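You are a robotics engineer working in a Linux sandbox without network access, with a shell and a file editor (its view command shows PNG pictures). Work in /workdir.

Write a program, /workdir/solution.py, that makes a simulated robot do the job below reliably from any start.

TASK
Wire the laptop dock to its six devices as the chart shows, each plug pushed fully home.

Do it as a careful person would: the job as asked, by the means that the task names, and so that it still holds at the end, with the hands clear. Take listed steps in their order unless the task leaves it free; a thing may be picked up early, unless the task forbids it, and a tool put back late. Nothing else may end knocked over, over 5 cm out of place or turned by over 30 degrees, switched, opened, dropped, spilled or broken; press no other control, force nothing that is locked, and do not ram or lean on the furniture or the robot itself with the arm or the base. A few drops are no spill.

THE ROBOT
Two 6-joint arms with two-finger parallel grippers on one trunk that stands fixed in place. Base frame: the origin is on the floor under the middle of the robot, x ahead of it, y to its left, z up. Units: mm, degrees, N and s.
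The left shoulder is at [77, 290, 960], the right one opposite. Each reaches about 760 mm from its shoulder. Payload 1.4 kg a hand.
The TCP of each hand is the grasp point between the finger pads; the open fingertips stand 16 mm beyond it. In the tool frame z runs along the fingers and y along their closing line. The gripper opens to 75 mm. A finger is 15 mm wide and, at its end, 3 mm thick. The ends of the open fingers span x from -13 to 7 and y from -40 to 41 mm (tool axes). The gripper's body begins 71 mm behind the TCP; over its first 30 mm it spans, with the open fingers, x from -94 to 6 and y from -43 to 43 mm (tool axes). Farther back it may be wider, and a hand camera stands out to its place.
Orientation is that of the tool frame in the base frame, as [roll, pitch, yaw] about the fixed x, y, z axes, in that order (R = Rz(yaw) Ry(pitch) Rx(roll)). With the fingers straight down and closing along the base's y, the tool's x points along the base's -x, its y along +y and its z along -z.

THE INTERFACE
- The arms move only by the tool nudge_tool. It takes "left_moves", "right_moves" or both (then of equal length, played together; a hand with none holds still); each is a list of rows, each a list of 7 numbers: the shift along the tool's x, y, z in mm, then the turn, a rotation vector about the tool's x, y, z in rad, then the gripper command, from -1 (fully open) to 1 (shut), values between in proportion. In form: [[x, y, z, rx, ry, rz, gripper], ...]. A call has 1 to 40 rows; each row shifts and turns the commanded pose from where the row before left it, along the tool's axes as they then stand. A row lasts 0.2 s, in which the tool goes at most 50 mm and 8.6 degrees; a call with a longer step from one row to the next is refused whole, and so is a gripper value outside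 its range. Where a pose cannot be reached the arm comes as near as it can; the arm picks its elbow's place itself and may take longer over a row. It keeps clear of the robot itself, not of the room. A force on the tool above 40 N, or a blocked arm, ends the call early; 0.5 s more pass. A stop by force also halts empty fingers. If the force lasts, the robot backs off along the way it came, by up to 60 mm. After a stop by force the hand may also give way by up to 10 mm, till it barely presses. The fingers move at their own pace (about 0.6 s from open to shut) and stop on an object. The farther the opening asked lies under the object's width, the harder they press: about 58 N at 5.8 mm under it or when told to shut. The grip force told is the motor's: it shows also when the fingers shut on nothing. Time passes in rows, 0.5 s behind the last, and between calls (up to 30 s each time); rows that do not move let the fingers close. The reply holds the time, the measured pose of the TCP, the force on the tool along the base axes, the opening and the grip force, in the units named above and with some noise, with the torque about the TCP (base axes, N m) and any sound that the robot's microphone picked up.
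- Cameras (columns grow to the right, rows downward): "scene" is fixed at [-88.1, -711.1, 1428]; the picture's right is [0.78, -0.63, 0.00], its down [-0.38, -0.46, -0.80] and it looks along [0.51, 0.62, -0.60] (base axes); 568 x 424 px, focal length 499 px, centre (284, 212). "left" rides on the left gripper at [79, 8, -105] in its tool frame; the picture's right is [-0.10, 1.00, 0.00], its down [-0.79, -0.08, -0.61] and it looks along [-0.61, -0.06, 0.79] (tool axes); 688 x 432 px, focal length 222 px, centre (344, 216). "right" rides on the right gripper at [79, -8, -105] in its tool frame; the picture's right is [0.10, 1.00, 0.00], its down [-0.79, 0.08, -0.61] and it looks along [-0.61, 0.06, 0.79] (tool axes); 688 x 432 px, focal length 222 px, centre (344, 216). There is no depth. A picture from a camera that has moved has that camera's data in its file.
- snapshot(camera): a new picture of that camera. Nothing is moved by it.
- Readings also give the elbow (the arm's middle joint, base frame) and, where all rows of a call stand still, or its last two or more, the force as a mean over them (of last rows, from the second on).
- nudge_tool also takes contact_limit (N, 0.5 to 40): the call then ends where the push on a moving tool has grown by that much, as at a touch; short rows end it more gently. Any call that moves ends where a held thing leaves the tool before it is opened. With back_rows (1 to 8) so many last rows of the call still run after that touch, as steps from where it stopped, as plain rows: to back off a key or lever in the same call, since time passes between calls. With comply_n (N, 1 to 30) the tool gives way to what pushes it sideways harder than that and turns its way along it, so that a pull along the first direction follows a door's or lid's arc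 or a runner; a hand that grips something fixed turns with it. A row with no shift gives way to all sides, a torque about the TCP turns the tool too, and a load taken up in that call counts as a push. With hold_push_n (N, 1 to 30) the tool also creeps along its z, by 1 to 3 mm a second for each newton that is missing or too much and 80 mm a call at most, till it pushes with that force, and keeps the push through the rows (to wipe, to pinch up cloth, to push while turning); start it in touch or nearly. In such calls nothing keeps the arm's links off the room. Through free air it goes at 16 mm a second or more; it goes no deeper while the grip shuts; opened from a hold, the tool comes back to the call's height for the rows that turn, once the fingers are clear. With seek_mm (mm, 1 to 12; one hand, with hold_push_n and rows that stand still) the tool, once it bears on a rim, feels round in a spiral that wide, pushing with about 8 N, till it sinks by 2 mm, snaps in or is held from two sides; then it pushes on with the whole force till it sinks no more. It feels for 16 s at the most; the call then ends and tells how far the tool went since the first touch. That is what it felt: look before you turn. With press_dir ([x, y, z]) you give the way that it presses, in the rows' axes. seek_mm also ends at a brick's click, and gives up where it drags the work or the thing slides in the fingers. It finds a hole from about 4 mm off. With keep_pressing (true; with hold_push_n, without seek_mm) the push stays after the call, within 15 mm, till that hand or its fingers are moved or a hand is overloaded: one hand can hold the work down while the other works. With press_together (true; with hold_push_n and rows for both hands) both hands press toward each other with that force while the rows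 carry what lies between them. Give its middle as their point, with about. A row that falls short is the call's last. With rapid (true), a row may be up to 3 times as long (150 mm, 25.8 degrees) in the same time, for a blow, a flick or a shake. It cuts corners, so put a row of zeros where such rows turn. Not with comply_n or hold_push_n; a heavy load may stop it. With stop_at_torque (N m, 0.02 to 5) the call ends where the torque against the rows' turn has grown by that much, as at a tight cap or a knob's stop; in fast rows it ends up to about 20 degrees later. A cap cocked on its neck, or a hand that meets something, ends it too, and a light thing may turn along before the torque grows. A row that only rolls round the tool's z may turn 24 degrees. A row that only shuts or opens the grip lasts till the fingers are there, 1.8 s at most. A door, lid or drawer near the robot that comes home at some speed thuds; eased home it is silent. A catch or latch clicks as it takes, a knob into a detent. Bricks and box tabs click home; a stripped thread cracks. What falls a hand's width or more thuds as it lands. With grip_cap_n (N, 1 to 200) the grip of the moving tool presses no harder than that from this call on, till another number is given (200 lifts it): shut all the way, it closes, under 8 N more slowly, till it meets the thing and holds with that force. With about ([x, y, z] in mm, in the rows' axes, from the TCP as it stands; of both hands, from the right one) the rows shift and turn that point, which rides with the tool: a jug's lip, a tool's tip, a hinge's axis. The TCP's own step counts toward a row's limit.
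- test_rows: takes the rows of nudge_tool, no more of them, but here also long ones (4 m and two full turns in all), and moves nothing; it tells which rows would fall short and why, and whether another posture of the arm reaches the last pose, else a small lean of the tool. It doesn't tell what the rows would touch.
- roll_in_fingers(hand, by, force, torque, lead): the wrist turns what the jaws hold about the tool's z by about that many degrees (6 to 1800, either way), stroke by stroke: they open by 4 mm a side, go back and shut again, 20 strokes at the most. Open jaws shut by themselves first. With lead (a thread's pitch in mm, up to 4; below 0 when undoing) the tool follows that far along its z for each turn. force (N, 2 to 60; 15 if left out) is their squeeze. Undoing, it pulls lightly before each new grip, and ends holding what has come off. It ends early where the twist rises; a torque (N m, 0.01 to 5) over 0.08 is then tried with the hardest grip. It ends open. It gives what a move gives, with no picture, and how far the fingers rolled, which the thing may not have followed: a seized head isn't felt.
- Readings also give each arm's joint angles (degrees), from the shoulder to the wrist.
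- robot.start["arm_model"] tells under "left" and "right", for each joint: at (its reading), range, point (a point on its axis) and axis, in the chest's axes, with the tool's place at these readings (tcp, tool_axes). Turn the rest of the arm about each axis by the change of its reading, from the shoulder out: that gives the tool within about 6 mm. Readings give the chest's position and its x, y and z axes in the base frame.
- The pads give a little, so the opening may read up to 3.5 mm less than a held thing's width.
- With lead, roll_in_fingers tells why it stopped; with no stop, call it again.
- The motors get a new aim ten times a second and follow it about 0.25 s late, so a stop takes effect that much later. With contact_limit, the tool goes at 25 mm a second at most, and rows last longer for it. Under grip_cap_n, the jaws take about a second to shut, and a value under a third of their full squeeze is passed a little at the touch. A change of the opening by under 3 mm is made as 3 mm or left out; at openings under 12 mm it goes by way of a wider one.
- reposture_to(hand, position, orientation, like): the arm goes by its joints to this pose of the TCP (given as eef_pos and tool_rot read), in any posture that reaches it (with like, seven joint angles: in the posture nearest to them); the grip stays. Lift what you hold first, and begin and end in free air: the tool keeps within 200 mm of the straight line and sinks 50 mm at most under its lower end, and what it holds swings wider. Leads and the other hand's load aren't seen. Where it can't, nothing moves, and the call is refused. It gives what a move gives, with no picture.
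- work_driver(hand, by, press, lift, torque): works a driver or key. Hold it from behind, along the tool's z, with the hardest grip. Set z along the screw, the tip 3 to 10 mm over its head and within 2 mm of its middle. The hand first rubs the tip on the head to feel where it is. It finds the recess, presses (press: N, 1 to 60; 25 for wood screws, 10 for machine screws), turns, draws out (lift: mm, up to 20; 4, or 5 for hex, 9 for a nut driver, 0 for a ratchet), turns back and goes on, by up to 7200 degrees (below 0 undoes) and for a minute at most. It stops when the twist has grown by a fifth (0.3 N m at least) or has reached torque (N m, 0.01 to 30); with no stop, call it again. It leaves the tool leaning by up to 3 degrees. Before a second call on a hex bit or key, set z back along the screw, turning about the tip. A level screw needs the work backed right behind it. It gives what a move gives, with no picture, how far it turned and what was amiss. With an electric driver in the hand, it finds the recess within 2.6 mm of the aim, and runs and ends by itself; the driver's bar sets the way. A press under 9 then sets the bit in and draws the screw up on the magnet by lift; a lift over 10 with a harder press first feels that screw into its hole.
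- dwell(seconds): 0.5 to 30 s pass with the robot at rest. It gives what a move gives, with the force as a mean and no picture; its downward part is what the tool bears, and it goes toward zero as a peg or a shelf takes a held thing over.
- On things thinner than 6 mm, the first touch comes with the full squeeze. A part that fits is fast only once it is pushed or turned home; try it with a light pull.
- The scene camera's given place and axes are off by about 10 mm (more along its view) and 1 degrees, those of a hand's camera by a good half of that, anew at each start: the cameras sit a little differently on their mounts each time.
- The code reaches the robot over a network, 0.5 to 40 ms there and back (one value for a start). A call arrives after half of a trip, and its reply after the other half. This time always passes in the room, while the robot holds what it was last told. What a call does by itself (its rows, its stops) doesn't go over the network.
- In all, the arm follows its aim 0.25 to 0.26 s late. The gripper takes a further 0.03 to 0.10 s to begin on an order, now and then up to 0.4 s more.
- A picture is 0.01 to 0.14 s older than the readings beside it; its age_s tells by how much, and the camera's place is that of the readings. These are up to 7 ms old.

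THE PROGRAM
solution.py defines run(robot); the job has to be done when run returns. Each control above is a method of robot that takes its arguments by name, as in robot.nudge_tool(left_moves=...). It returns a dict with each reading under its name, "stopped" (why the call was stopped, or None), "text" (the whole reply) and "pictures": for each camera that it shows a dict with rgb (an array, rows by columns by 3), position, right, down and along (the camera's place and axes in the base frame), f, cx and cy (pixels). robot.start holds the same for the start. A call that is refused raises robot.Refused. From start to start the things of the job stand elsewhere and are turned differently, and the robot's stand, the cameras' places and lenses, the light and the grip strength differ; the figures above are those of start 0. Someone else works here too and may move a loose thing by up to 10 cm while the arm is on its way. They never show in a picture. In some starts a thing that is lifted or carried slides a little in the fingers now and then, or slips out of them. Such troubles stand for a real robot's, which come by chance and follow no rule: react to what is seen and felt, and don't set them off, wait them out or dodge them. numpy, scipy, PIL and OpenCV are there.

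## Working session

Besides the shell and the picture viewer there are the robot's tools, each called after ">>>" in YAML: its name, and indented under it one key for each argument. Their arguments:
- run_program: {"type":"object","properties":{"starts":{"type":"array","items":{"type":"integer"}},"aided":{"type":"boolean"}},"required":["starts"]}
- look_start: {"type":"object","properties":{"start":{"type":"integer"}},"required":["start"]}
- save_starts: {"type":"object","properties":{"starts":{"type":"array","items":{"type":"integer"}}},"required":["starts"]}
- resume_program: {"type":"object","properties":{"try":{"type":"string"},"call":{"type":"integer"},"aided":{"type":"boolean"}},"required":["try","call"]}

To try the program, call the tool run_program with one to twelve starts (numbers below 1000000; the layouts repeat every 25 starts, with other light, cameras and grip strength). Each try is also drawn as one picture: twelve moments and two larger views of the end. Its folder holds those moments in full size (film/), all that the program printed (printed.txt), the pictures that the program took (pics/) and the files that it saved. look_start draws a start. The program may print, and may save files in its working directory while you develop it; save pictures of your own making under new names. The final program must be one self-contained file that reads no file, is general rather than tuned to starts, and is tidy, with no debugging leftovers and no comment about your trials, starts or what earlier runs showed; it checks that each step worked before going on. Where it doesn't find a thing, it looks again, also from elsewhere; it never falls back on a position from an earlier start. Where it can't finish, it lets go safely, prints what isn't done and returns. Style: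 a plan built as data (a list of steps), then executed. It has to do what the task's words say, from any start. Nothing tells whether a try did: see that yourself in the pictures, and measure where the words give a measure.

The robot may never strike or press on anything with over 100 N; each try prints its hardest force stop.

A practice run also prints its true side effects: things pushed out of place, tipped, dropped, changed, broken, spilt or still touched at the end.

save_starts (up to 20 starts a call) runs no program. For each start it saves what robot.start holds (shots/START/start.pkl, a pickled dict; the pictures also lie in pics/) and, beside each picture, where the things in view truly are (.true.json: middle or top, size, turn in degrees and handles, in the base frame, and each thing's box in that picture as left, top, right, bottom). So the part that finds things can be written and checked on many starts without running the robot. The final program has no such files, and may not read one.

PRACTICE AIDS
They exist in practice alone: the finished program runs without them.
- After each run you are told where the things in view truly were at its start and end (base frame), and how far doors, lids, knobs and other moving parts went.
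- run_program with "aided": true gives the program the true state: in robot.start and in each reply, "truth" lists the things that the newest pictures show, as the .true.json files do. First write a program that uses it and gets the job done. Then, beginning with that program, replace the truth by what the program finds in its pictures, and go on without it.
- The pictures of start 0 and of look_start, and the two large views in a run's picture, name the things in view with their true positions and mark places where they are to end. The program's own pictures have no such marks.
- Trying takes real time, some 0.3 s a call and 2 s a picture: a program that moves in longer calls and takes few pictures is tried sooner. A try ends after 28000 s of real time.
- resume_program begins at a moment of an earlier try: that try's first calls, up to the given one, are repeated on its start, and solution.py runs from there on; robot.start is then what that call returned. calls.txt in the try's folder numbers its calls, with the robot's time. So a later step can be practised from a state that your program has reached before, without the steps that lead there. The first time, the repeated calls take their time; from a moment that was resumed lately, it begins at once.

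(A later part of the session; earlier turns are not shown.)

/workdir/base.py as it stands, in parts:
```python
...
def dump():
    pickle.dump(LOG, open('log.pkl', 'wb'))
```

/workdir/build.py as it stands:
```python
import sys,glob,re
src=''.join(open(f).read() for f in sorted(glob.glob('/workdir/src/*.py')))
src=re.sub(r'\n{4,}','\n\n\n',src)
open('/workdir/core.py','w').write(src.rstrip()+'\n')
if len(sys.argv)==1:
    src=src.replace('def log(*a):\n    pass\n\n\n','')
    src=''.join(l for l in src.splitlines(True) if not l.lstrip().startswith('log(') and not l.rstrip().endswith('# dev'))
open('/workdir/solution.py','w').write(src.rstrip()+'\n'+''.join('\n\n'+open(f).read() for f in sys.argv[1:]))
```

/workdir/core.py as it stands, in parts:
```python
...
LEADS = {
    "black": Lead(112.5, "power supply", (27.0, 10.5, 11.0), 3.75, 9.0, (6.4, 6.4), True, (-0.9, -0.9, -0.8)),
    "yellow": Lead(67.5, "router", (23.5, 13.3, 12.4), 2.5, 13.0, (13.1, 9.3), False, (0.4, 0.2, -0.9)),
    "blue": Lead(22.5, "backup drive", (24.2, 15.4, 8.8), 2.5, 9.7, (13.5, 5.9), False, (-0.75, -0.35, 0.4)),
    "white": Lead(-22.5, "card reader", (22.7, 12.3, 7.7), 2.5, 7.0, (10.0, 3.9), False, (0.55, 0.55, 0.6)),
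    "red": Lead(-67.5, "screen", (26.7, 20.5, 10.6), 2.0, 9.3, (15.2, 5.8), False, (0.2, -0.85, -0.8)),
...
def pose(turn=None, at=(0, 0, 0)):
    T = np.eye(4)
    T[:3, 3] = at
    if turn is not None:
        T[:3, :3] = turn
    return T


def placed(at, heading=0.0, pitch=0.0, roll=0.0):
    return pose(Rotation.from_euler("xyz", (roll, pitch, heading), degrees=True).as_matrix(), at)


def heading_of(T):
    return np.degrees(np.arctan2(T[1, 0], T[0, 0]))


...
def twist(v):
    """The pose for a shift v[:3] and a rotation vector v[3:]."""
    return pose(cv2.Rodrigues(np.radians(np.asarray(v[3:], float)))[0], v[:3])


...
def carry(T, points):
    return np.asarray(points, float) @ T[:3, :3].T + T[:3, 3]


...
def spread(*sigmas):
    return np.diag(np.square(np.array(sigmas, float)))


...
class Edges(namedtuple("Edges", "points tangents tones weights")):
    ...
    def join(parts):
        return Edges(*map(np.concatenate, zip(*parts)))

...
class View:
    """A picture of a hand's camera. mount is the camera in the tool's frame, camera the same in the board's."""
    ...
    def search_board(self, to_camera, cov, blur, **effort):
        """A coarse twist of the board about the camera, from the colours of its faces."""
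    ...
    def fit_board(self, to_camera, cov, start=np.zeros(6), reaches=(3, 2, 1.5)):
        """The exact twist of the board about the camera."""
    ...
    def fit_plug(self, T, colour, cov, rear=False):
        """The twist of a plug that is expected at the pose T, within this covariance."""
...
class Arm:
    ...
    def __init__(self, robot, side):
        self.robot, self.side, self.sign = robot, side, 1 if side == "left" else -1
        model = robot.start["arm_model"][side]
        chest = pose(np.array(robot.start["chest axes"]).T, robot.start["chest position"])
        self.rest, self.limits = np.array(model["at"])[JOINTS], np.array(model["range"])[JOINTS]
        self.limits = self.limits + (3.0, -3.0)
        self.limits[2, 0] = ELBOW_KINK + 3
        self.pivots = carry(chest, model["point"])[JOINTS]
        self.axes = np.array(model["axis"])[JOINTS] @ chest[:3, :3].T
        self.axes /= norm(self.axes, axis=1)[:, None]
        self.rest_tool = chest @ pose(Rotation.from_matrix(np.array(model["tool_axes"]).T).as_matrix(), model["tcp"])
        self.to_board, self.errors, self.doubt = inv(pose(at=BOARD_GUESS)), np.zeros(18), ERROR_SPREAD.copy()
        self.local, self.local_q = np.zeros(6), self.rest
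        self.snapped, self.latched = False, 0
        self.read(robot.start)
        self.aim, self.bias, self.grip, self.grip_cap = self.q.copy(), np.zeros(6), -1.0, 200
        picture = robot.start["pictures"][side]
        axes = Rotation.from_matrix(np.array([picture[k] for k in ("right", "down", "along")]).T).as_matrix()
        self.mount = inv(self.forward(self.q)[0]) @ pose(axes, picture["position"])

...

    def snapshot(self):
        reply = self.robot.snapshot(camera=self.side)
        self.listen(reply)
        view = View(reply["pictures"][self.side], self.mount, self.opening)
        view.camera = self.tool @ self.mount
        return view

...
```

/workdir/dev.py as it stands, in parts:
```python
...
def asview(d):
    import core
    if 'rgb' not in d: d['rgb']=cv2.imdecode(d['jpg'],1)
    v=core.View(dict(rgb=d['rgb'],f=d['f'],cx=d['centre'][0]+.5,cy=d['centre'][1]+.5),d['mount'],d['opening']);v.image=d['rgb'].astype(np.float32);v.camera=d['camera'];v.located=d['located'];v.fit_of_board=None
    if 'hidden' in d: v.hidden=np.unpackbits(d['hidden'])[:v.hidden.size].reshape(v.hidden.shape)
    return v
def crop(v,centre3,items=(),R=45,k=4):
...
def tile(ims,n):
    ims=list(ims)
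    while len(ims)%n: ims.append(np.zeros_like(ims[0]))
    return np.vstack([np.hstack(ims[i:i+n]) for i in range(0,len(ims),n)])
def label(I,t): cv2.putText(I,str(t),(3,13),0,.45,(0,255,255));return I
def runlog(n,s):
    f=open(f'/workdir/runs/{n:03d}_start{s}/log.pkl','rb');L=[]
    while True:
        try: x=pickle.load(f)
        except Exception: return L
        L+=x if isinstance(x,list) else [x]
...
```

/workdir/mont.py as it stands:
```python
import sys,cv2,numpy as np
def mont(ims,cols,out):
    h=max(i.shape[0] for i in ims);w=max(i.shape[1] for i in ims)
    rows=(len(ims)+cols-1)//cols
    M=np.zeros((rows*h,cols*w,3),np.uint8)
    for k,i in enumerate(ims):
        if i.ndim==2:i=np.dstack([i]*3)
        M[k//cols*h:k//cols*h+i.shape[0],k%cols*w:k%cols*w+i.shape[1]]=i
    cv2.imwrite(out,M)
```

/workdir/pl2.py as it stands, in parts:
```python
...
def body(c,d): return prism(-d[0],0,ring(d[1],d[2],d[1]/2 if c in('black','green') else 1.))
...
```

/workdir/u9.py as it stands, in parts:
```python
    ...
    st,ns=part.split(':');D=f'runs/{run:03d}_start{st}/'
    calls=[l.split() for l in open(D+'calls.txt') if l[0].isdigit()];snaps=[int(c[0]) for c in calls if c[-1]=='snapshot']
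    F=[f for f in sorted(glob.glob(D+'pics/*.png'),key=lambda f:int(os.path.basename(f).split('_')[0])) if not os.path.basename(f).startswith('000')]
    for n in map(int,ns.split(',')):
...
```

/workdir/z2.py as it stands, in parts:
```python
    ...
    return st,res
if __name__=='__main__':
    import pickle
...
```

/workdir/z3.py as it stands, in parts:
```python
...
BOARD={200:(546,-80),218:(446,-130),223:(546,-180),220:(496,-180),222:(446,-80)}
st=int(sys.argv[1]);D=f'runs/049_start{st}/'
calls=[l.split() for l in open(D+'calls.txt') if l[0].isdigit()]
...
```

```bash
cd /workdir; cat > g1.py <<'E'
import glob,os,cv2,numpy as np,sys,json,pickle
from core import *
from dev import *
BOARD={200:(546,-80),218:(446,-130),223:(546,-180)}
def load(st,n,opening):
    D=f'runs/049_start{st}/'
    calls=[l.split() for l in open(D+'calls.txt') if l[0].isdigit()];snaps=[int(c[0]) for c in calls if c[-1]=='snapshot']
    F=[f for f in sorted(glob.glob(D+'pics/*.png'),key=lambda f:int(os.path.basename(f).split('_')[0])) if not os.path.basename(f).startswith('000')]
    f=F[snaps.index(n)];B=pose(at=(BOARD[st][0]+9.3,BOARD[st][1],741.5))
    j=json.load(open(f[:-4]+'.json'));rgb=cv2.imread(f)[...,::-1]
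    cam=inv(B)@pose(Rotation.from_matrix(np.array([j[k] for k in('right','down','along')]).T).as_matrix(),j['position'])
    side=1 if 'left' in f else -1
    R=np.array([(-.1*side,1,0),(-.79,-.08*side,-.61),(-.61,-.06*side,.79)]).T
    v=View(dict(rgb=rgb,f=j['f'],cx=j['cx'],cy=j['cy']),pose(Rotation.from_matrix(R).as_matrix(),(79,8*side,-105)),opening)
    best=None
    for seed in range(9):
        cov=spread(12,12,12,3,3,3)*(1+seed%3)
        s,_=v.search_board(inv(cam),cov,2,tries=500,rounds=18,seed=seed)
        fit=v.fit_board(inv(cam),cov,s,(6,4,3,2,1.5))
        if best is None or fit.share*fit.count>best.share*best.count: best=fit
        if fit.share>.75:break
    v.camera=cam@inv(twist(best.twist));v.share=best.share
    return v
if __name__=='__main__':
    from multiprocessing import Pool
    N=[(674,30),(676,23),(678,23),(755,30),(757,23),(759,23),(764,10),(835,30),(837,23),(839,23),(844,10),(935,30),(937,23),(939,23),(944,10)]
    V=Pool(6).starmap(load,[(200,n,o) for n,o in N])
    pickle.dump(dict(zip([n for n,_ in N],V)),open('g1.pkl','wb'))
    ims=[]
    for (n,_),v in zip(N,V):
        print(n,v.share,v.camera[:3,3])
        ims.append(label(crop(v,carry(v.camera@inv(v.mount),(0,0,8)) if v.camera[2,3]<100 else carry(v.camera@inv(v.mount),(0,0,8))-(0,0,50),R=30,k=5),n))
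    cv2.imwrite('v/a.png',tile(ims,4))
E
python3 build.py; cmp solution.py final_049.py; python3 g1.py
```

```text
674 0.4035047526219052 [-223.49 -131.93  120.69]
676 0.4335061070474788 [-231.13 -137.26   88.45]
678 0.5754283593807955 [-239.15 -135.43   68.21]
755 0.6656363657094981 [-151.4  -228.95  118.39]
757 0.6254210850459406 [-163.38 -245.05   81.81]
759 0.6815953913317323 [-164.01 -250.01   65.75]
764 0.2871225679435765 [-155.83 -355.65   94.62]
835 0.563202243530357 [-157.99 -230.95  116.5 ]
837 0.6915225926290748 [-182.05 -261.7    82.62]
839 0.6299336122175077 [-176.88 -258.38   59.6 ]
844 0.37640273942180186 [-147.56 -363.33   98.88]
935 0.6376237084212623 [-167.25 -249.68  116.97]
937 0.714961076602409 [-182.93 -273.24   80.57]
939 0.6078534367192536 [-173.55 -266.11   66.95]
944 0.41385534858305806 [-170.62 -351.12   91.33]
```

View /workdir/v/a.png

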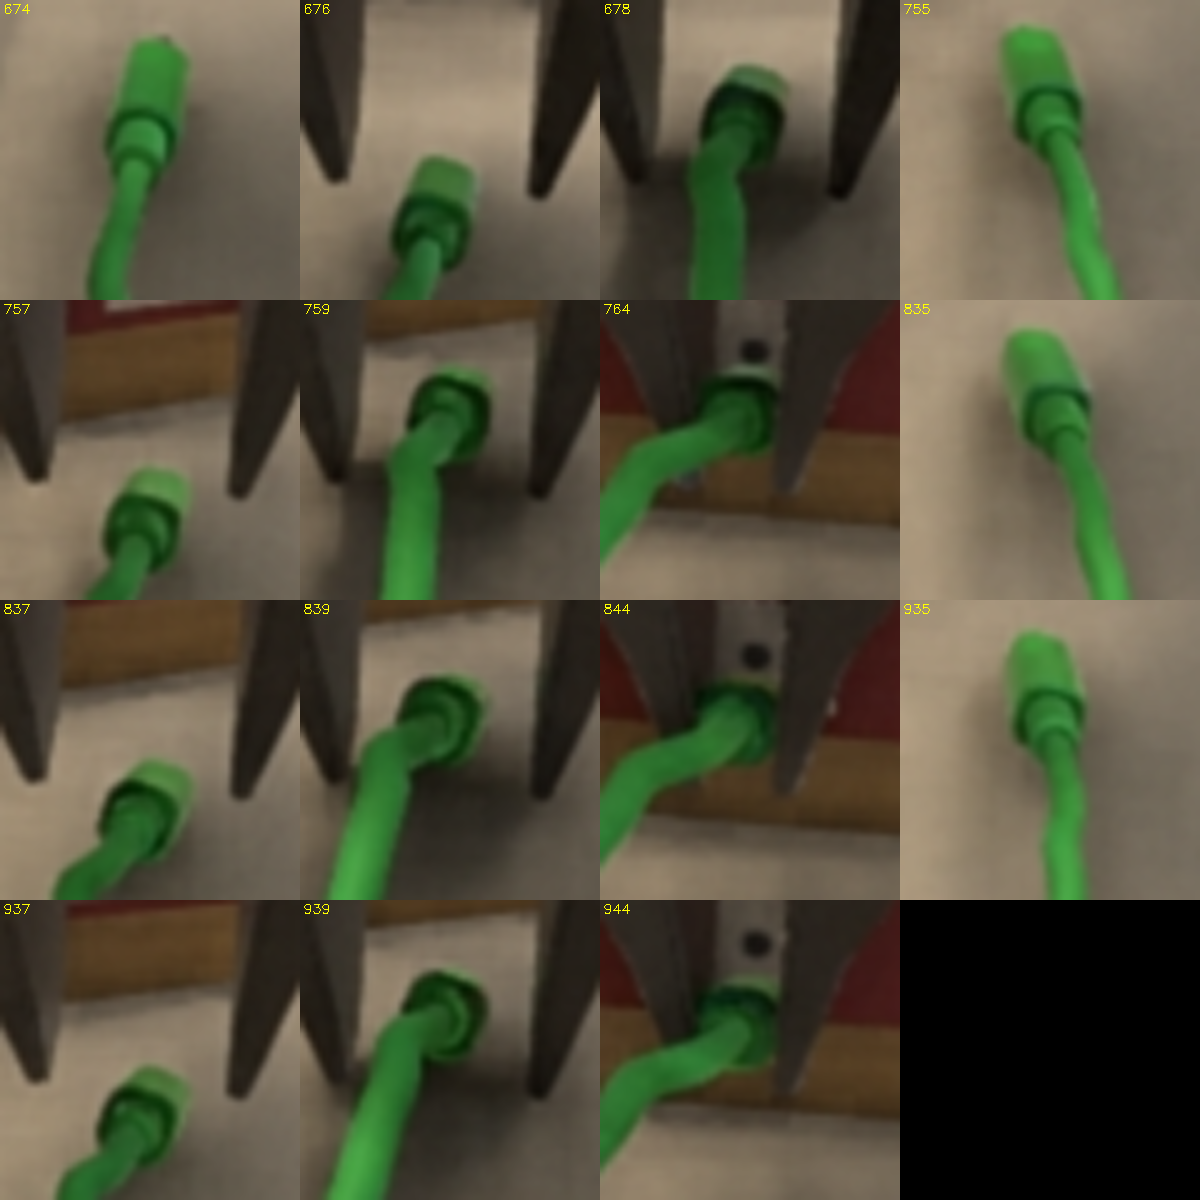

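```bash
cd /workdir; cat > g2.py <<'E'
from core import *
from dev import *
import pickle,sys
from multiprocessing import Pool
def fitp(v,P,c,lee,ps=10):
    f=v.fit_plug(inv(v.camera)@P,c,spread(lee,lee,1,1,ps,1.3*lee));return f,P@twist(f.twist)
def pitch(P): return -np.degrees(np.arcsin(P[2,0]))
def one(st):
    out=[]
    for d in runlog(40,st):
        if d['tag'] in('sight','hand') and d['colour'] in('green','black'):
            v=asview(d);P=d['P']
            if d['tag']=='sight':
                P=placed((*P[:2,3],LEADS[d['colour']].body[2]/2),heading_of(P))
                f,Q=fitp(v,P,d['colour'],3);f0,Q0=fitp(v,P,d['colour'],3,2)
                out.append('%s%d:%.0f±%.0f(%.2f/%.2f)'%(d['colour'][0],v.camera[2,3],pitch(Q),f.cov[4,4]**.5,f.share,f0.share))
            else: out.append('H%.0f(%s)\n'%(pitch(P),d['n']))
    return st,out
if __name__=='__main__':
    V=pickle.load(open('g1.pkl','rb'))
    for n,v in V.items():
        if n in(764,844,944):continue
        g=v.image[...,1]-np.maximum(v.image[...,0],v.image[...,2])>25
        g[:150]=0;g[260:]=0;g[:,:300]=0;g[:,400:]=0
        m=cv2.distanceTransform(g.astype(np.uint8),cv2.DIST_L2,3);r,c=np.unravel_index(m.argmax(),m.shape)
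        ray=v.camera[:3,:3]@np.r_[(np.array([c,r])-v.centre)/v.f,1];X=v.camera[:3,3]+ray*(8-v.camera[2,3])/ray[2]
        h=np.degrees(np.arctan2(ray[1],ray[0]));P=placed((*X[:2],4.8),h)@pose(at=(14,0,0))
        for ps in(2,10,15):
            f,Q=fitp(v,P,'green',6,ps);print(n,ps,'pitch %.0f ±%.1f share %.2f'%(pitch(Q),f.cov[4,4]**.5,f.share),Q[:3,3],end=' | ')
        print()
    S=[int(x.split('start')[1]) for x in glob.glob('runs/040_*')]
    for st,o in Pool(6).map(one,S): print(st,' '.join(o))
E
python3 g2.py
```

```text
674 2 pitch -0 ±2.0 share 0.70 [ -96.51 -198.99    4.42] | 674 10 pitch -4 ±7.9 share 0.74 [ -96.3  -199.16    4.45] | 674 15 pitch -6 ±10.2 share 0.70 [ -96.16 -199.26    4.5 ] | 
676 2 pitch 0 ±2.0 share 0.80 [ -97.79 -205.42    4.83] | 676 10 pitch 7 ±4.1 share 0.91 [ -98.06 -205.43    4.64] | 676 15 pitch 9 ±3.9 share 0.93 [ -98.04 -205.53    4.53] | 
678 2 pitch -0 ±1.9 share 0.39 [-155.58 -171.3     4.79] | 678 10 pitch 1 ±4.5 share 0.43 [-154.51 -171.84    4.8 ] | 678 15 pitch 1 ±4.9 share 0.41 [-154.85 -171.67    4.79] | 
755 2 pitch -0 ±2.0 share 0.65 [ -40.59 -330.1     4.36] | 755 10 pitch -1 ±7.9 share 0.62 [ -40.5  -330.18    4.39] | 755 15 pitch 6 ±7.8 share 0.74 [ -41.04 -329.78    4.38] | 
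757 2 pitch -0 ±2.0 share 0.55 [ -39.7  -326.42    4.85] | 757 10 pitch -2 ±6.6 share 0.55 [ -39.69 -326.47    4.91] | 757 15 pitch -2 ±7.6 share 0.55 [ -39.62 -326.56    4.89] | 
759 2 pitch -0 ±1.8 share 0.75 [ -40.34 -327.44    5.11] | 759 10 pitch 12 ±2.0 share 0.85 [ -40.42 -327.29    4.89] | 759 15 pitch 14 ±1.9 share 0.87 [ -41.59 -326.44    4.71] | 
835 2 pitch 0 ±2.0 share 0.70 [ -52.79 -334.76    4.41] | 835 10 pitch 2 ±7.1 share 0.72 [ -52.95 -334.74    4.43] | 835 15 pitch 31 ±1.5 share 0.92 [ -54.18 -333.86    4.44] | 
837 2 pitch -0 ±1.9 share 0.48 [ -51.87 -332.92    4.95] | 837 10 pitch 16 ±2.2 share 0.60 [ -53.9  -333.31    4.74] | 837 15 pitch 18 ±2.1 share 0.55 [ -54.23 -333.21    4.76] | 
839 2 pitch -0 ±2.0 share 0.62 [ -53.68 -331.19    4.45] | 839 10 pitch 17 ±1.1 share 0.87 [ -55.54 -329.58    4.31] | 839 15 pitch 15 ±1.4 share 0.89 [ -55.54 -329.66    4.36] | 
935 2 pitch 0 ±2.0 share 0.73 [ -49.49 -338.12    4.44] | 935 10 pitch 1 ±7.7 share 0.71 [ -49.51 -338.14    4.42] | 935 15 pitch 1 ±9.4 share 0.71 [ -49.53 -338.13    4.41] | 
937 2 pitch -0 ±2.0 share 0.53 [ -49.23 -336.51    4.77] | 937 10 pitch -0 ±7.5 share 0.53 [ -49.24 -336.47    4.78] | 937 15 pitch -0 ±9.0 share 0.56 [ -49.22 -336.49    4.77] | 
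939 2 pitch 0 ±1.8 share 0.42 [ -84.28 -304.4     5.06] | 939 10 pitch 3 ±5.4 share 0.42 [ -85.05 -303.79    5.02] | 939 15 pitch 5 ±5.2 share 0.42 [ -85.73 -303.24    4.98] | 
60 g116:-3±7(0.95/0.89) g81:-5±5(0.65/0.62) g66:-6±4(0.62/0.56) H0(175)
 b116:-1±3(1.00/1.00) b83:-2±2(1.00/1.00) b65:-2±2(1.00/1.00) H1(251)
 g117:-3±5(0.80/0.82) g80:-3±4(0.67/0.56) g66:21±1(0.92/0.78) H0(566)
 b115:-0±3(1.00/1.00) b82:-2±2(1.00/1.00) b65:-3±2(0.96/0.97) H-0(604)

57 g125:-2±6(0.69/0.67) g90:-3±5(0.69/0.71) g75:9±4(0.87/0.78) H0(294)
 g128:-1±7(0.74/0.72) g92:-6±6(0.51/0.44) g75:-3±6(0.75/0.71) H0(332)
 b122:2±2(0.72/0.74) b87:-0±2(0.87/0.85) b72:0±2(0.81/0.84) H0(482)
 b121:0±3(0.67/0.67) b89:-2±2(0.74/0.74) b71:1±2(0.59/0.61) H0(804)

51 g121:0±6(0.87/0.87) g85:-4±6(0.76/0.65) g71:-2±6(0.61/0.59) H0(305)
 g120:-7±6(0.89/0.83) g84:-4±5(0.69/0.61) g71:-2±6(0.80/0.76) H0(518)
 b121:1±3(1.00/1.00) b86:0±2(1.00/1.00) b69:-7±3(0.72/0.71) H1(559)
 b119:1±2(0.69/0.71) b86:-2±2(0.78/0.74) b69:-2±3(0.81/0.72) H0(634)

59 b116:6±4(0.67/0.93) b83:28±1(0.77/0.93) b65:23±1(0.53/0.71) H-0(119)
 g110:1±5(0.80/0.84) g77:-3±4(0.53/0.53) g61:-5±5(0.49/0.45) H1(220)
 g111:-5±5(0.69/0.60) g76:-7±5(0.64/0.62) g61:-8±4(0.78/0.64) H1(465)
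 b130:-2±4(0.69/0.75) b97:-3±3(0.65/0.65) b82:23±2(0.33/0.52) H-0(551)
 b130:-2±5(0.99/1.00) b94:-6±5(0.94/0.96) b96:30±1(0.91/1.00) b94:30±1(0.89/0.97) b129:-0±4(0.84/1.00) b95:16±2(0.91/0.99) b95:30±1(0.92/0.96) b96:28±1(0.88/1.00) b131:1±5(1.00/1.00) b94:-3±4(0.96/0.96) b94:12±3(0.61/0.97) b94:27±1(0.85/0.99) b81:16±1(0.88/0.92) H0(961)

69 b127:2±4(0.72/0.70) b90:-4±3(0.82/0.75) b74:19±1(0.50/0.53) H0(47)
 g116:-4±6(0.67/0.64) g81:-5±3(0.84/0.84) g65:-10±5(0.71/0.71) H0(278)
 g131:3±8(0.65/0.67) g98:2±5(0.82/0.80) g98:3±5(0.91/0.89) g83:0±5(0.85/0.85) H0(427)
 b117:-3±3(1.00/1.00) b83:27±1(0.38/0.96) b67:16±1(0.93/0.71) b145:5±3(0.68/0.68) b106:-1±4(0.47/0.51) b92:-3±8(0.53/0.53) H-0(708)

73 g117:-7±7(0.93/0.96) g82:1±4(0.75/0.75) g68:-4±5(0.76/0.75) H0(154)
 b117:2±3(0.76/0.82) b80:-0±2(0.67/0.67) b62:0±2(0.68/0.66) H-0(486)
 b116:1±3(0.90/0.88) b84:-2±3(0.90/0.87) b68:-2±2(0.90/0.90) H0(596)
 g118:1±5(0.85/0.87) g82:-6±5(0.87/0.85) g69:-1±5(0.71/0.73) H0(794)

56 b114:-10±6(0.90/1.00) b81:-2±3(0.97/0.94) b63:-2±2(0.71/0.64) H-0(98)
 g118:1±5(0.76/0.71) g84:-2±5(0.62/0.64) g68:-4±4(0.65/0.60) H0(436)
 H2(445)
 g118:-7±6(0.75/0.82) g84:-4±4(0.71/0.76) g68:-3±4(0.76/0.67) H0(561)
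 b114:3±2(0.65/0.67) b80:-2±3(0.59/0.44) b63:-3±3(0.59/0.57) H0(594)

55 b118:-1±3(1.00/1.00) b85:-2±3(1.00/1.00) b68:21±1(0.83/0.78) H0(127)
 g119:-2±6(0.76/0.76) g83:-2±6(0.67/0.53) g68:-5±4(0.67/0.60) H0(232)
 g118:0±5(0.55/0.56) g84:-3±5(0.51/0.64) g68:-5±5(0.60/0.56) H0(726)
 b117:2±2(0.66/0.66) b85:-1±2(0.69/0.68) b68:-2±3(0.70/0.68) H-0(762)

72 b122:1±2(0.76/0.78) b87:-2±2(0.72/0.69) b70:24±3(0.46/0.90) H1(71)
 g117:-2±5(0.78/0.76) g82:-1±5(0.67/0.67) g66:-5±6(0.39/0.51) H0(210)
 g117:-1±7(0.89/0.78) g82:-0±4(0.55/0.53) g65:-1±5(0.65/0.59) H1(500)
 b121:2±2(0.66/0.69) b87:-8±5(0.62/0.57) b69:-2±3(0.68/0.65) H0(624)

74 b123:-2±4(0.97/0.97) b88:-4±3(0.79/0.76) b72:-3±3(0.88/0.85) H-0(188)
 g119:-5±6(0.64/0.69) g82:-6±4(0.76/0.71) g68:0±6(0.60/0.60) H0(487)
 g116:-4±6(0.78/0.73) g82:-4±4(0.65/0.67) g68:-5±3(0.51/0.51) H1(551)
 b168:-10±3(0.47/0.46) b136:-0±7(0.43/0.38) b121:0±3(0.43/0.39) b120:2±2(0.71/0.71) b87:-2±4(0.72/0.74) b69:22±3(0.53/0.44) H-0(718)

53 b152:1±7(0.49/0.41) b169:-3±6(0.72/0.71) b135:-59±1(0.76/0.51) b120:2±9(0.19/0.25) b127:-3±5(1.00/1.00) b93:-3±3(1.00/1.00) b78:16±2(0.43/0.58) H-1(212)
 H2(221)
 H2(228)
 H2(232)
 g109:-3±6(0.87/0.85) g74:-10±5(0.73/0.58) g58:-4±4(0.66/0.69) H0(358)
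 g110:-3±5(0.73/0.73) g75:-2±4(0.67/0.69) g57:-7±5(0.64/0.49) H0(671)
 b118:1±2(0.54/0.56) b84:-1±3(0.63/0.62) b68:-1±2(0.68/0.65) H0(704)

50 g112:2±6(0.81/0.80) g78:4±4(0.75/0.75) g61:-5±5(0.69/0.65) H0(139)
 g112:-3±5(0.69/0.64) g78:-6±7(0.69/0.85) g60:-5±4(0.65/0.57) H0(390)
 b119:2±2(0.81/0.82) b85:-2±2(0.88/0.87) b68:10±2(0.70/0.71) H0(430)
 b117:0±2(0.96/0.96) b84:-3±3(0.99/1.00) b69:-2±2(0.91/0.90) H0(489)
```

```bash
cd /workdir; cat runs/040_*/log.txt runs/031_*/log.txt | grep -o "stuck.*" | sed -E 's/(black|green)/ROUND/; s/(yellow|blue|white|red) /FLAT /; s/(dock|speaker|router|screen|card reader|backup drive|power supply)/X/' | cut -c1-80 | sort | uniq -c | sort -rn; grep -c "straighten" runs/04*/log.txt | grep -v ":0"; grep -h "rake" runs/040_*/log.txt runs/031_*/log.txt | head -20; cat pl2.py | head -40
```

```text
     18 stuck the FLAT plug lies on its side
     13 stuck the FLAT plug didn't snap into the X
      9 stuck the fingers didn't close on the FLAT cable alone
      6 stuck the FLAT plug doesn't lie as it seemed to
      5 stuck the ROUND plug didn't snap into the X
      3 stuck the fingers didn't close on the ROUND plug alone
      3 stuck the fingers didn't close on the ROUND cable alone
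      3 stuck the fingers didn't close on the FLAT plug alone
      3 stuck stopped in row 7 (right hand): the force on the tool passed its limit at 4
      3 stuck something keeps the FLAT plug off its socket
      2 stuck the ROUND plug doesn't lie as it seemed to
      2 stuck the FLAT plug doesn't find its hole
      1 stuck the FLAT plug slipped out of the fingers
      1 stuck stopped in row 7 (left hand): the force on the tool passed its limit at 40
      1 stuck stopped in row 17 (left hand): the arm was blocked; the commanded pose is 
      1 stuck stopped in row 15 (left hand): the arm was blocked; the commanded pose is 
      1 stuck no good hold on the FLAT plug was found
runs/040_start55/log.txt:1
runs/040_start60/log.txt:1
runs/040_start73/log.txt:1
[115 166s] rake [ 1.4 -0.5 -1.2] [-2.1  0.6  0.9]
[67 93s] rake [1.7 1.  3.4] [-2.6 -1.1  3.2]
[92 130s] rake [2.  1.3 3.7] [-1.5 -1.5  2. ]
[117 168s] rake [ 1.9 -0.5  0.1] [-1.3  1.3  4.6]
[183 267s] rake [ 2.4 -2.9  0.5] [-0.5 -0.6 -1. ]
[317 459s] rake [1.1 0.7 2.3] [-2.7  0.5  3. ]
[343 499s] rake [3.  0.2 3.1] [-3.2  0.5  3.2]
[139 199s] rake [-0.3  0.6 -0.5] [-3.5  0.2  3.4]
[209 290s] rake [ 1.5 -0.3  0.6] [-2.7 -1.2  3.2]
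from pl1 import *
from vis1 import *
from scipy.optimize import least_squares
DIM=dict(black=[27,11,11,9],yellow=[25,14,12,12],blue=[26,16,9,8],white=[24,12,8,6],red=[28,21,11,8],green=[26,10,10,14])
def body(c,d): return prism(-d[0],0,ring(d[1],d[2],d[1]/2 if c in('black','green') else 1.))
out=[]
for c,t in sorted(tr.items(),key=lambda a:a[1]['name']):
    col=t['name'].split()[0];d=np.array(DIM[col],float);c0=np.array(c)-[559.,-82,740];a=t["yaw"]+90;c0[:2]*=1.015
    Tp=pose(Rot.from_euler('z',a,degrees=True).as_matrix(),c0)@pose(p=[(d[0]-d[3])/2,0,0]);views=[]
    for p,T in zip(pics,Ts):
        q=ap(inv(T),c0);u=p.px(q)
        if 0<q[2] and np.linalg.norm(q)<330 and all(p.free(u+np.array(o)) for o in ((0,0),(25,0),(-25,0),(0,-15),(0,15))): views.append((p,T))
    if len(views)<2: continue
    def outl(p,Tc,d):
        V=body(col,d);h=hull(p,Tc,V);return h
    p,T=min(views,key=lambda a:np.linalg.norm(a[1][:3,3]-c0));V=body(col,d);h=hull(p,inv(T)@Tp,V);X,D=along(zip(V[h],V[np.roll(h,-1)]),1.5)
    v,sc=search_outline(p,inv(T)@Tp,X,D,TONE[col],[6,5,.01,.01,.01,3]);Tp=Tp@twist(v);x=np.r_[np.zeros(6),d[:3]]
    for reach in (4,3,2,1.5):
        ob=[]
        for p,T in views:
            Tc=inv(T)@Tp@twist(x[:6]);V=body(col,x[6:]);h=hull(p,Tc,V);h2=np.roll(h,-1)
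            ii=[(i,j,(k+.5)/m) for i,j in zip(h,h2) for m in [max(1,round(np.linalg.norm(V[i]-V[j])/1.5))] for k in range(m)];i,j,s=map(np.array,zip(*ii))
            X=V[i]+(V[j]-V[i])*s[:,None];u,tn,nr=normals(p,Tc,X,V[j]-V[i]);off,w=measure2(p,u,tn,nr,TONE[col],reach)
            w*=~inside(p,Tc,prism(-x[6]-25,-x[6],ring(8,8,4)),u,1);ob.append((p,T,i,j,s,nr,(nr*u).sum(1)+off,w))
        def res(x):
            V=body(col,x[6:]);return np.concatenate([np.sqrt(w)*((nr*p.px(ap(inv(T)@Tp@twist(x[:6]),V[i]+(V[j]-V[i])*s[:,None]))).sum(1)-m) for p,T,i,j,s,nr,m,w in ob]+[x[3:5]*3,(x[6:]-d[:3])*.2])
        x=least_squares(res,x,loss='cauchy',f_scale=.5).x
    Tf=Tp@twist(x[:6]);cen=ap(Tf,[-(d[0]-d[3])/2,0,0]);print(col,len(views),'%.2f'%sc,c,cen,'dims',x[6:],'med %.2f'%np.median(abs(res(x))))
    if col!='green': out.append((c,cen))
A=np.array([o[0] for o in out],float);B=np.array([o[1] for o in out]);a=A[:,0]+1j*A[:,1];b=B[:,0]+1j*B[:,1]
k=np.linalg.lstsq(np.c_[b,np.ones(len(b))],a,rcond=None)[0];print(abs(k[0]),np.degrees(np.angle(k[0])),k[1],np.round(a-b*k[0]-k[1],1),B[:,2]*abs(k[0])+740-A[:,2])
```

```bash
cd /workdir; for f in runs/040_*/log.txt runs/031_*/log.txt; do grep -E "stuck the (green|black) plug (didn't snap|doesn't find|slides)|stuck something|doesn't find|limit at" $f | sed "s|^|$f |" | cut -c6-140; done; echo; for f in runs/040_*/log.txt; do grep -A14 "stuck.*side" $f | grep -E "stuck|straighten|drag|STEP" | sed "s|^|$f |" | cut -c6-110; done | head -40; grep -l "best_order" *.py
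```

```text
040_start55/log.txt [777 1100s] stuck the black plug didn't snap into the power supply
040_start57/log.txt [347 482s] stuck the green plug didn't snap into the dock
040_start57/log.txt [817 1137s] stuck the black plug didn't snap into the power supply
040_start59/log.txt [340 480s]    ! ['stopped in row 7 (left hand): the force on the tool passed its limit at 40 N (the readings are fr
040_start59/log.txt [342 483s] stuck stopped in row 7 (left hand): the force on the tool passed its limit at 40 N (the readings are fro
040_start60/log.txt [679 944s]    ! ['stopped in row 16 (left hand): the force on the tool passed its limit at 40 N (the readings are f
040_start69/log.txt [58 76s] stuck the black plug didn't snap into the dock
040_start72/log.txt [532 757s]    ! ['stopped in row 7 (right hand): the force on the tool passed its limit at 40 N (the readings are f
040_start72/log.txt [534 759s] stuck stopped in row 7 (right hand): the force on the tool passed its limit at 40 N (the readings are fr
040_start72/log.txt [557 790s]    ! ['stopped in row 7 (right hand): the force on the tool passed its limit at 40 N (the readings are f
040_start72/log.txt [559 792s] stuck stopped in row 7 (right hand): the force on the tool passed its limit at 40 N (the readings are fr
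031_start27/log.txt [372 511s]    ! ['stopped in row 1 (left hand): the force on the tool passed its limit at 40 N (the readings are fr
031_start27/log.txt [381 521s]    ! ['stopped in row 1 (left hand): the force on the tool passed its limit at 40 N (the readings are fr
031_start29/log.txt [415 588s]    ! ['stopped in row 1 (right hand): the force on the tool passed its limit at 40 N (the readings are f
031_start38/log.txt [697 976s] stuck something keeps the white plug off its socket
031_start44/log.txt [608 832s]    ! ['stopped in row 1 (left hand): the force on the tool passed its limit at 58 N (the readings are fr
031_start44/log.txt [629 886s] stuck something keeps the yellow plug off its socket
031_start44/log.txt [1163 1624s] stuck the white plug doesn't find its hole
031_start44/log.txt [1205 1686s] stuck something keeps the white plug off its socket
031_start44/log.txt [1286 1787s]    ! ['stopped in row 7 (right hand): the force on the tool passed its limit at 40 N (the readings are
031_start44/log.txt [1288 1789s] stuck stopped in row 7 (right hand): the force on the tool passed its limit at 40 N (the readings are 
031_start47/log.txt [584 859s] stuck the yellow plug doesn't find its hole
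031_start47/log.txt [738 1072s] stuck the green plug didn't snap into the speaker

040_start55/log.txt [328 468s] stuck the yellow plug lies on its side
040_start55/log.txt [343 485s] === STEP yellow dock
040_start55/log.txt [343 485s] straighten left (-21.5 0.0 -6.2 | r0.0 p-30.0 y0.0) (-164.5 -17.1 30.0 | r
040_start59/log.txt [499 702s] stuck the yellow plug lies on its side
040_start59/log.txt [514 719s] === STEP yellow dock
040_start59/log.txt [514 719s] drag (-133.0 241.7 0.0 | r0.0 p0.0 y70.0) [ 20.  -34.6   0. ] 0.12
040_start59/log.txt [537 751s] === STEP black power supply
040_start59/log.txt [718 1008s] stuck the yellow plug lies on its side
040_start59/log.txt [733 1026s] === STEP yellow dock
040_start59/log.txt [733 1026s] drag (-110.9 129.8 0.0 | r0.0 p0.0 y110.2) [34.6 20.1  0. ] 1.07
040_start59/log.txt [758 1063s] === STEP yellow dock
040_start59/log.txt [758 1063s] drag (-85.0 158.2 0.0 | r0.0 p0.0 y102.0) [-114.9   -4.1    0. ] 1.29
040_start60/log.txt [934 1321s] stuck the red plug lies on its side
040_start60/log.txt [949 1338s] === STEP red dock
040_start60/log.txt [949 1338s] drag (-94.6 19.1 0.0 | r0.0 p0.0 y-116.0) [-30.2  26.2   0. ] 4.64
040_start60/log.txt [959 1355s] stuck the fingers didn't close on the red cable alone
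040_start60/log.txt [1000 1399s] === STEP red dock
040_start60/log.txt [1010 1415s] stuck the red plug lies on its side
040_start60/log.txt [1025 1433s] === STEP red screen
040_start60/log.txt [1025 1433s] drag (-97.4 -98.9 0.0 | r0.0 p0.0 y-84.8) [37.5 13.8  0. ] 1.40
040_start60/log.txt [1049 1468s] === STEP red screen
040_start60/log.txt [1049 1468s] drag (-72.7 -86.5 0.0 | r0.0 p0.0 y-87.3) [-31.8  24.2   0. ] 1.65
040_start73/log.txt [358 522s] stuck the yellow plug lies on its side
040_start73/log.txt [373 538s] === STEP yellow router
040_start73/log.txt [373 538s] straighten left (-18.2 0.0 -6.2 | r0.0 p-5.0 y0.0) (-117.0 372.6 30.0 | r0
core.py
final_041.py
final_049.py
final_new.py
solution.py
w7.py
```

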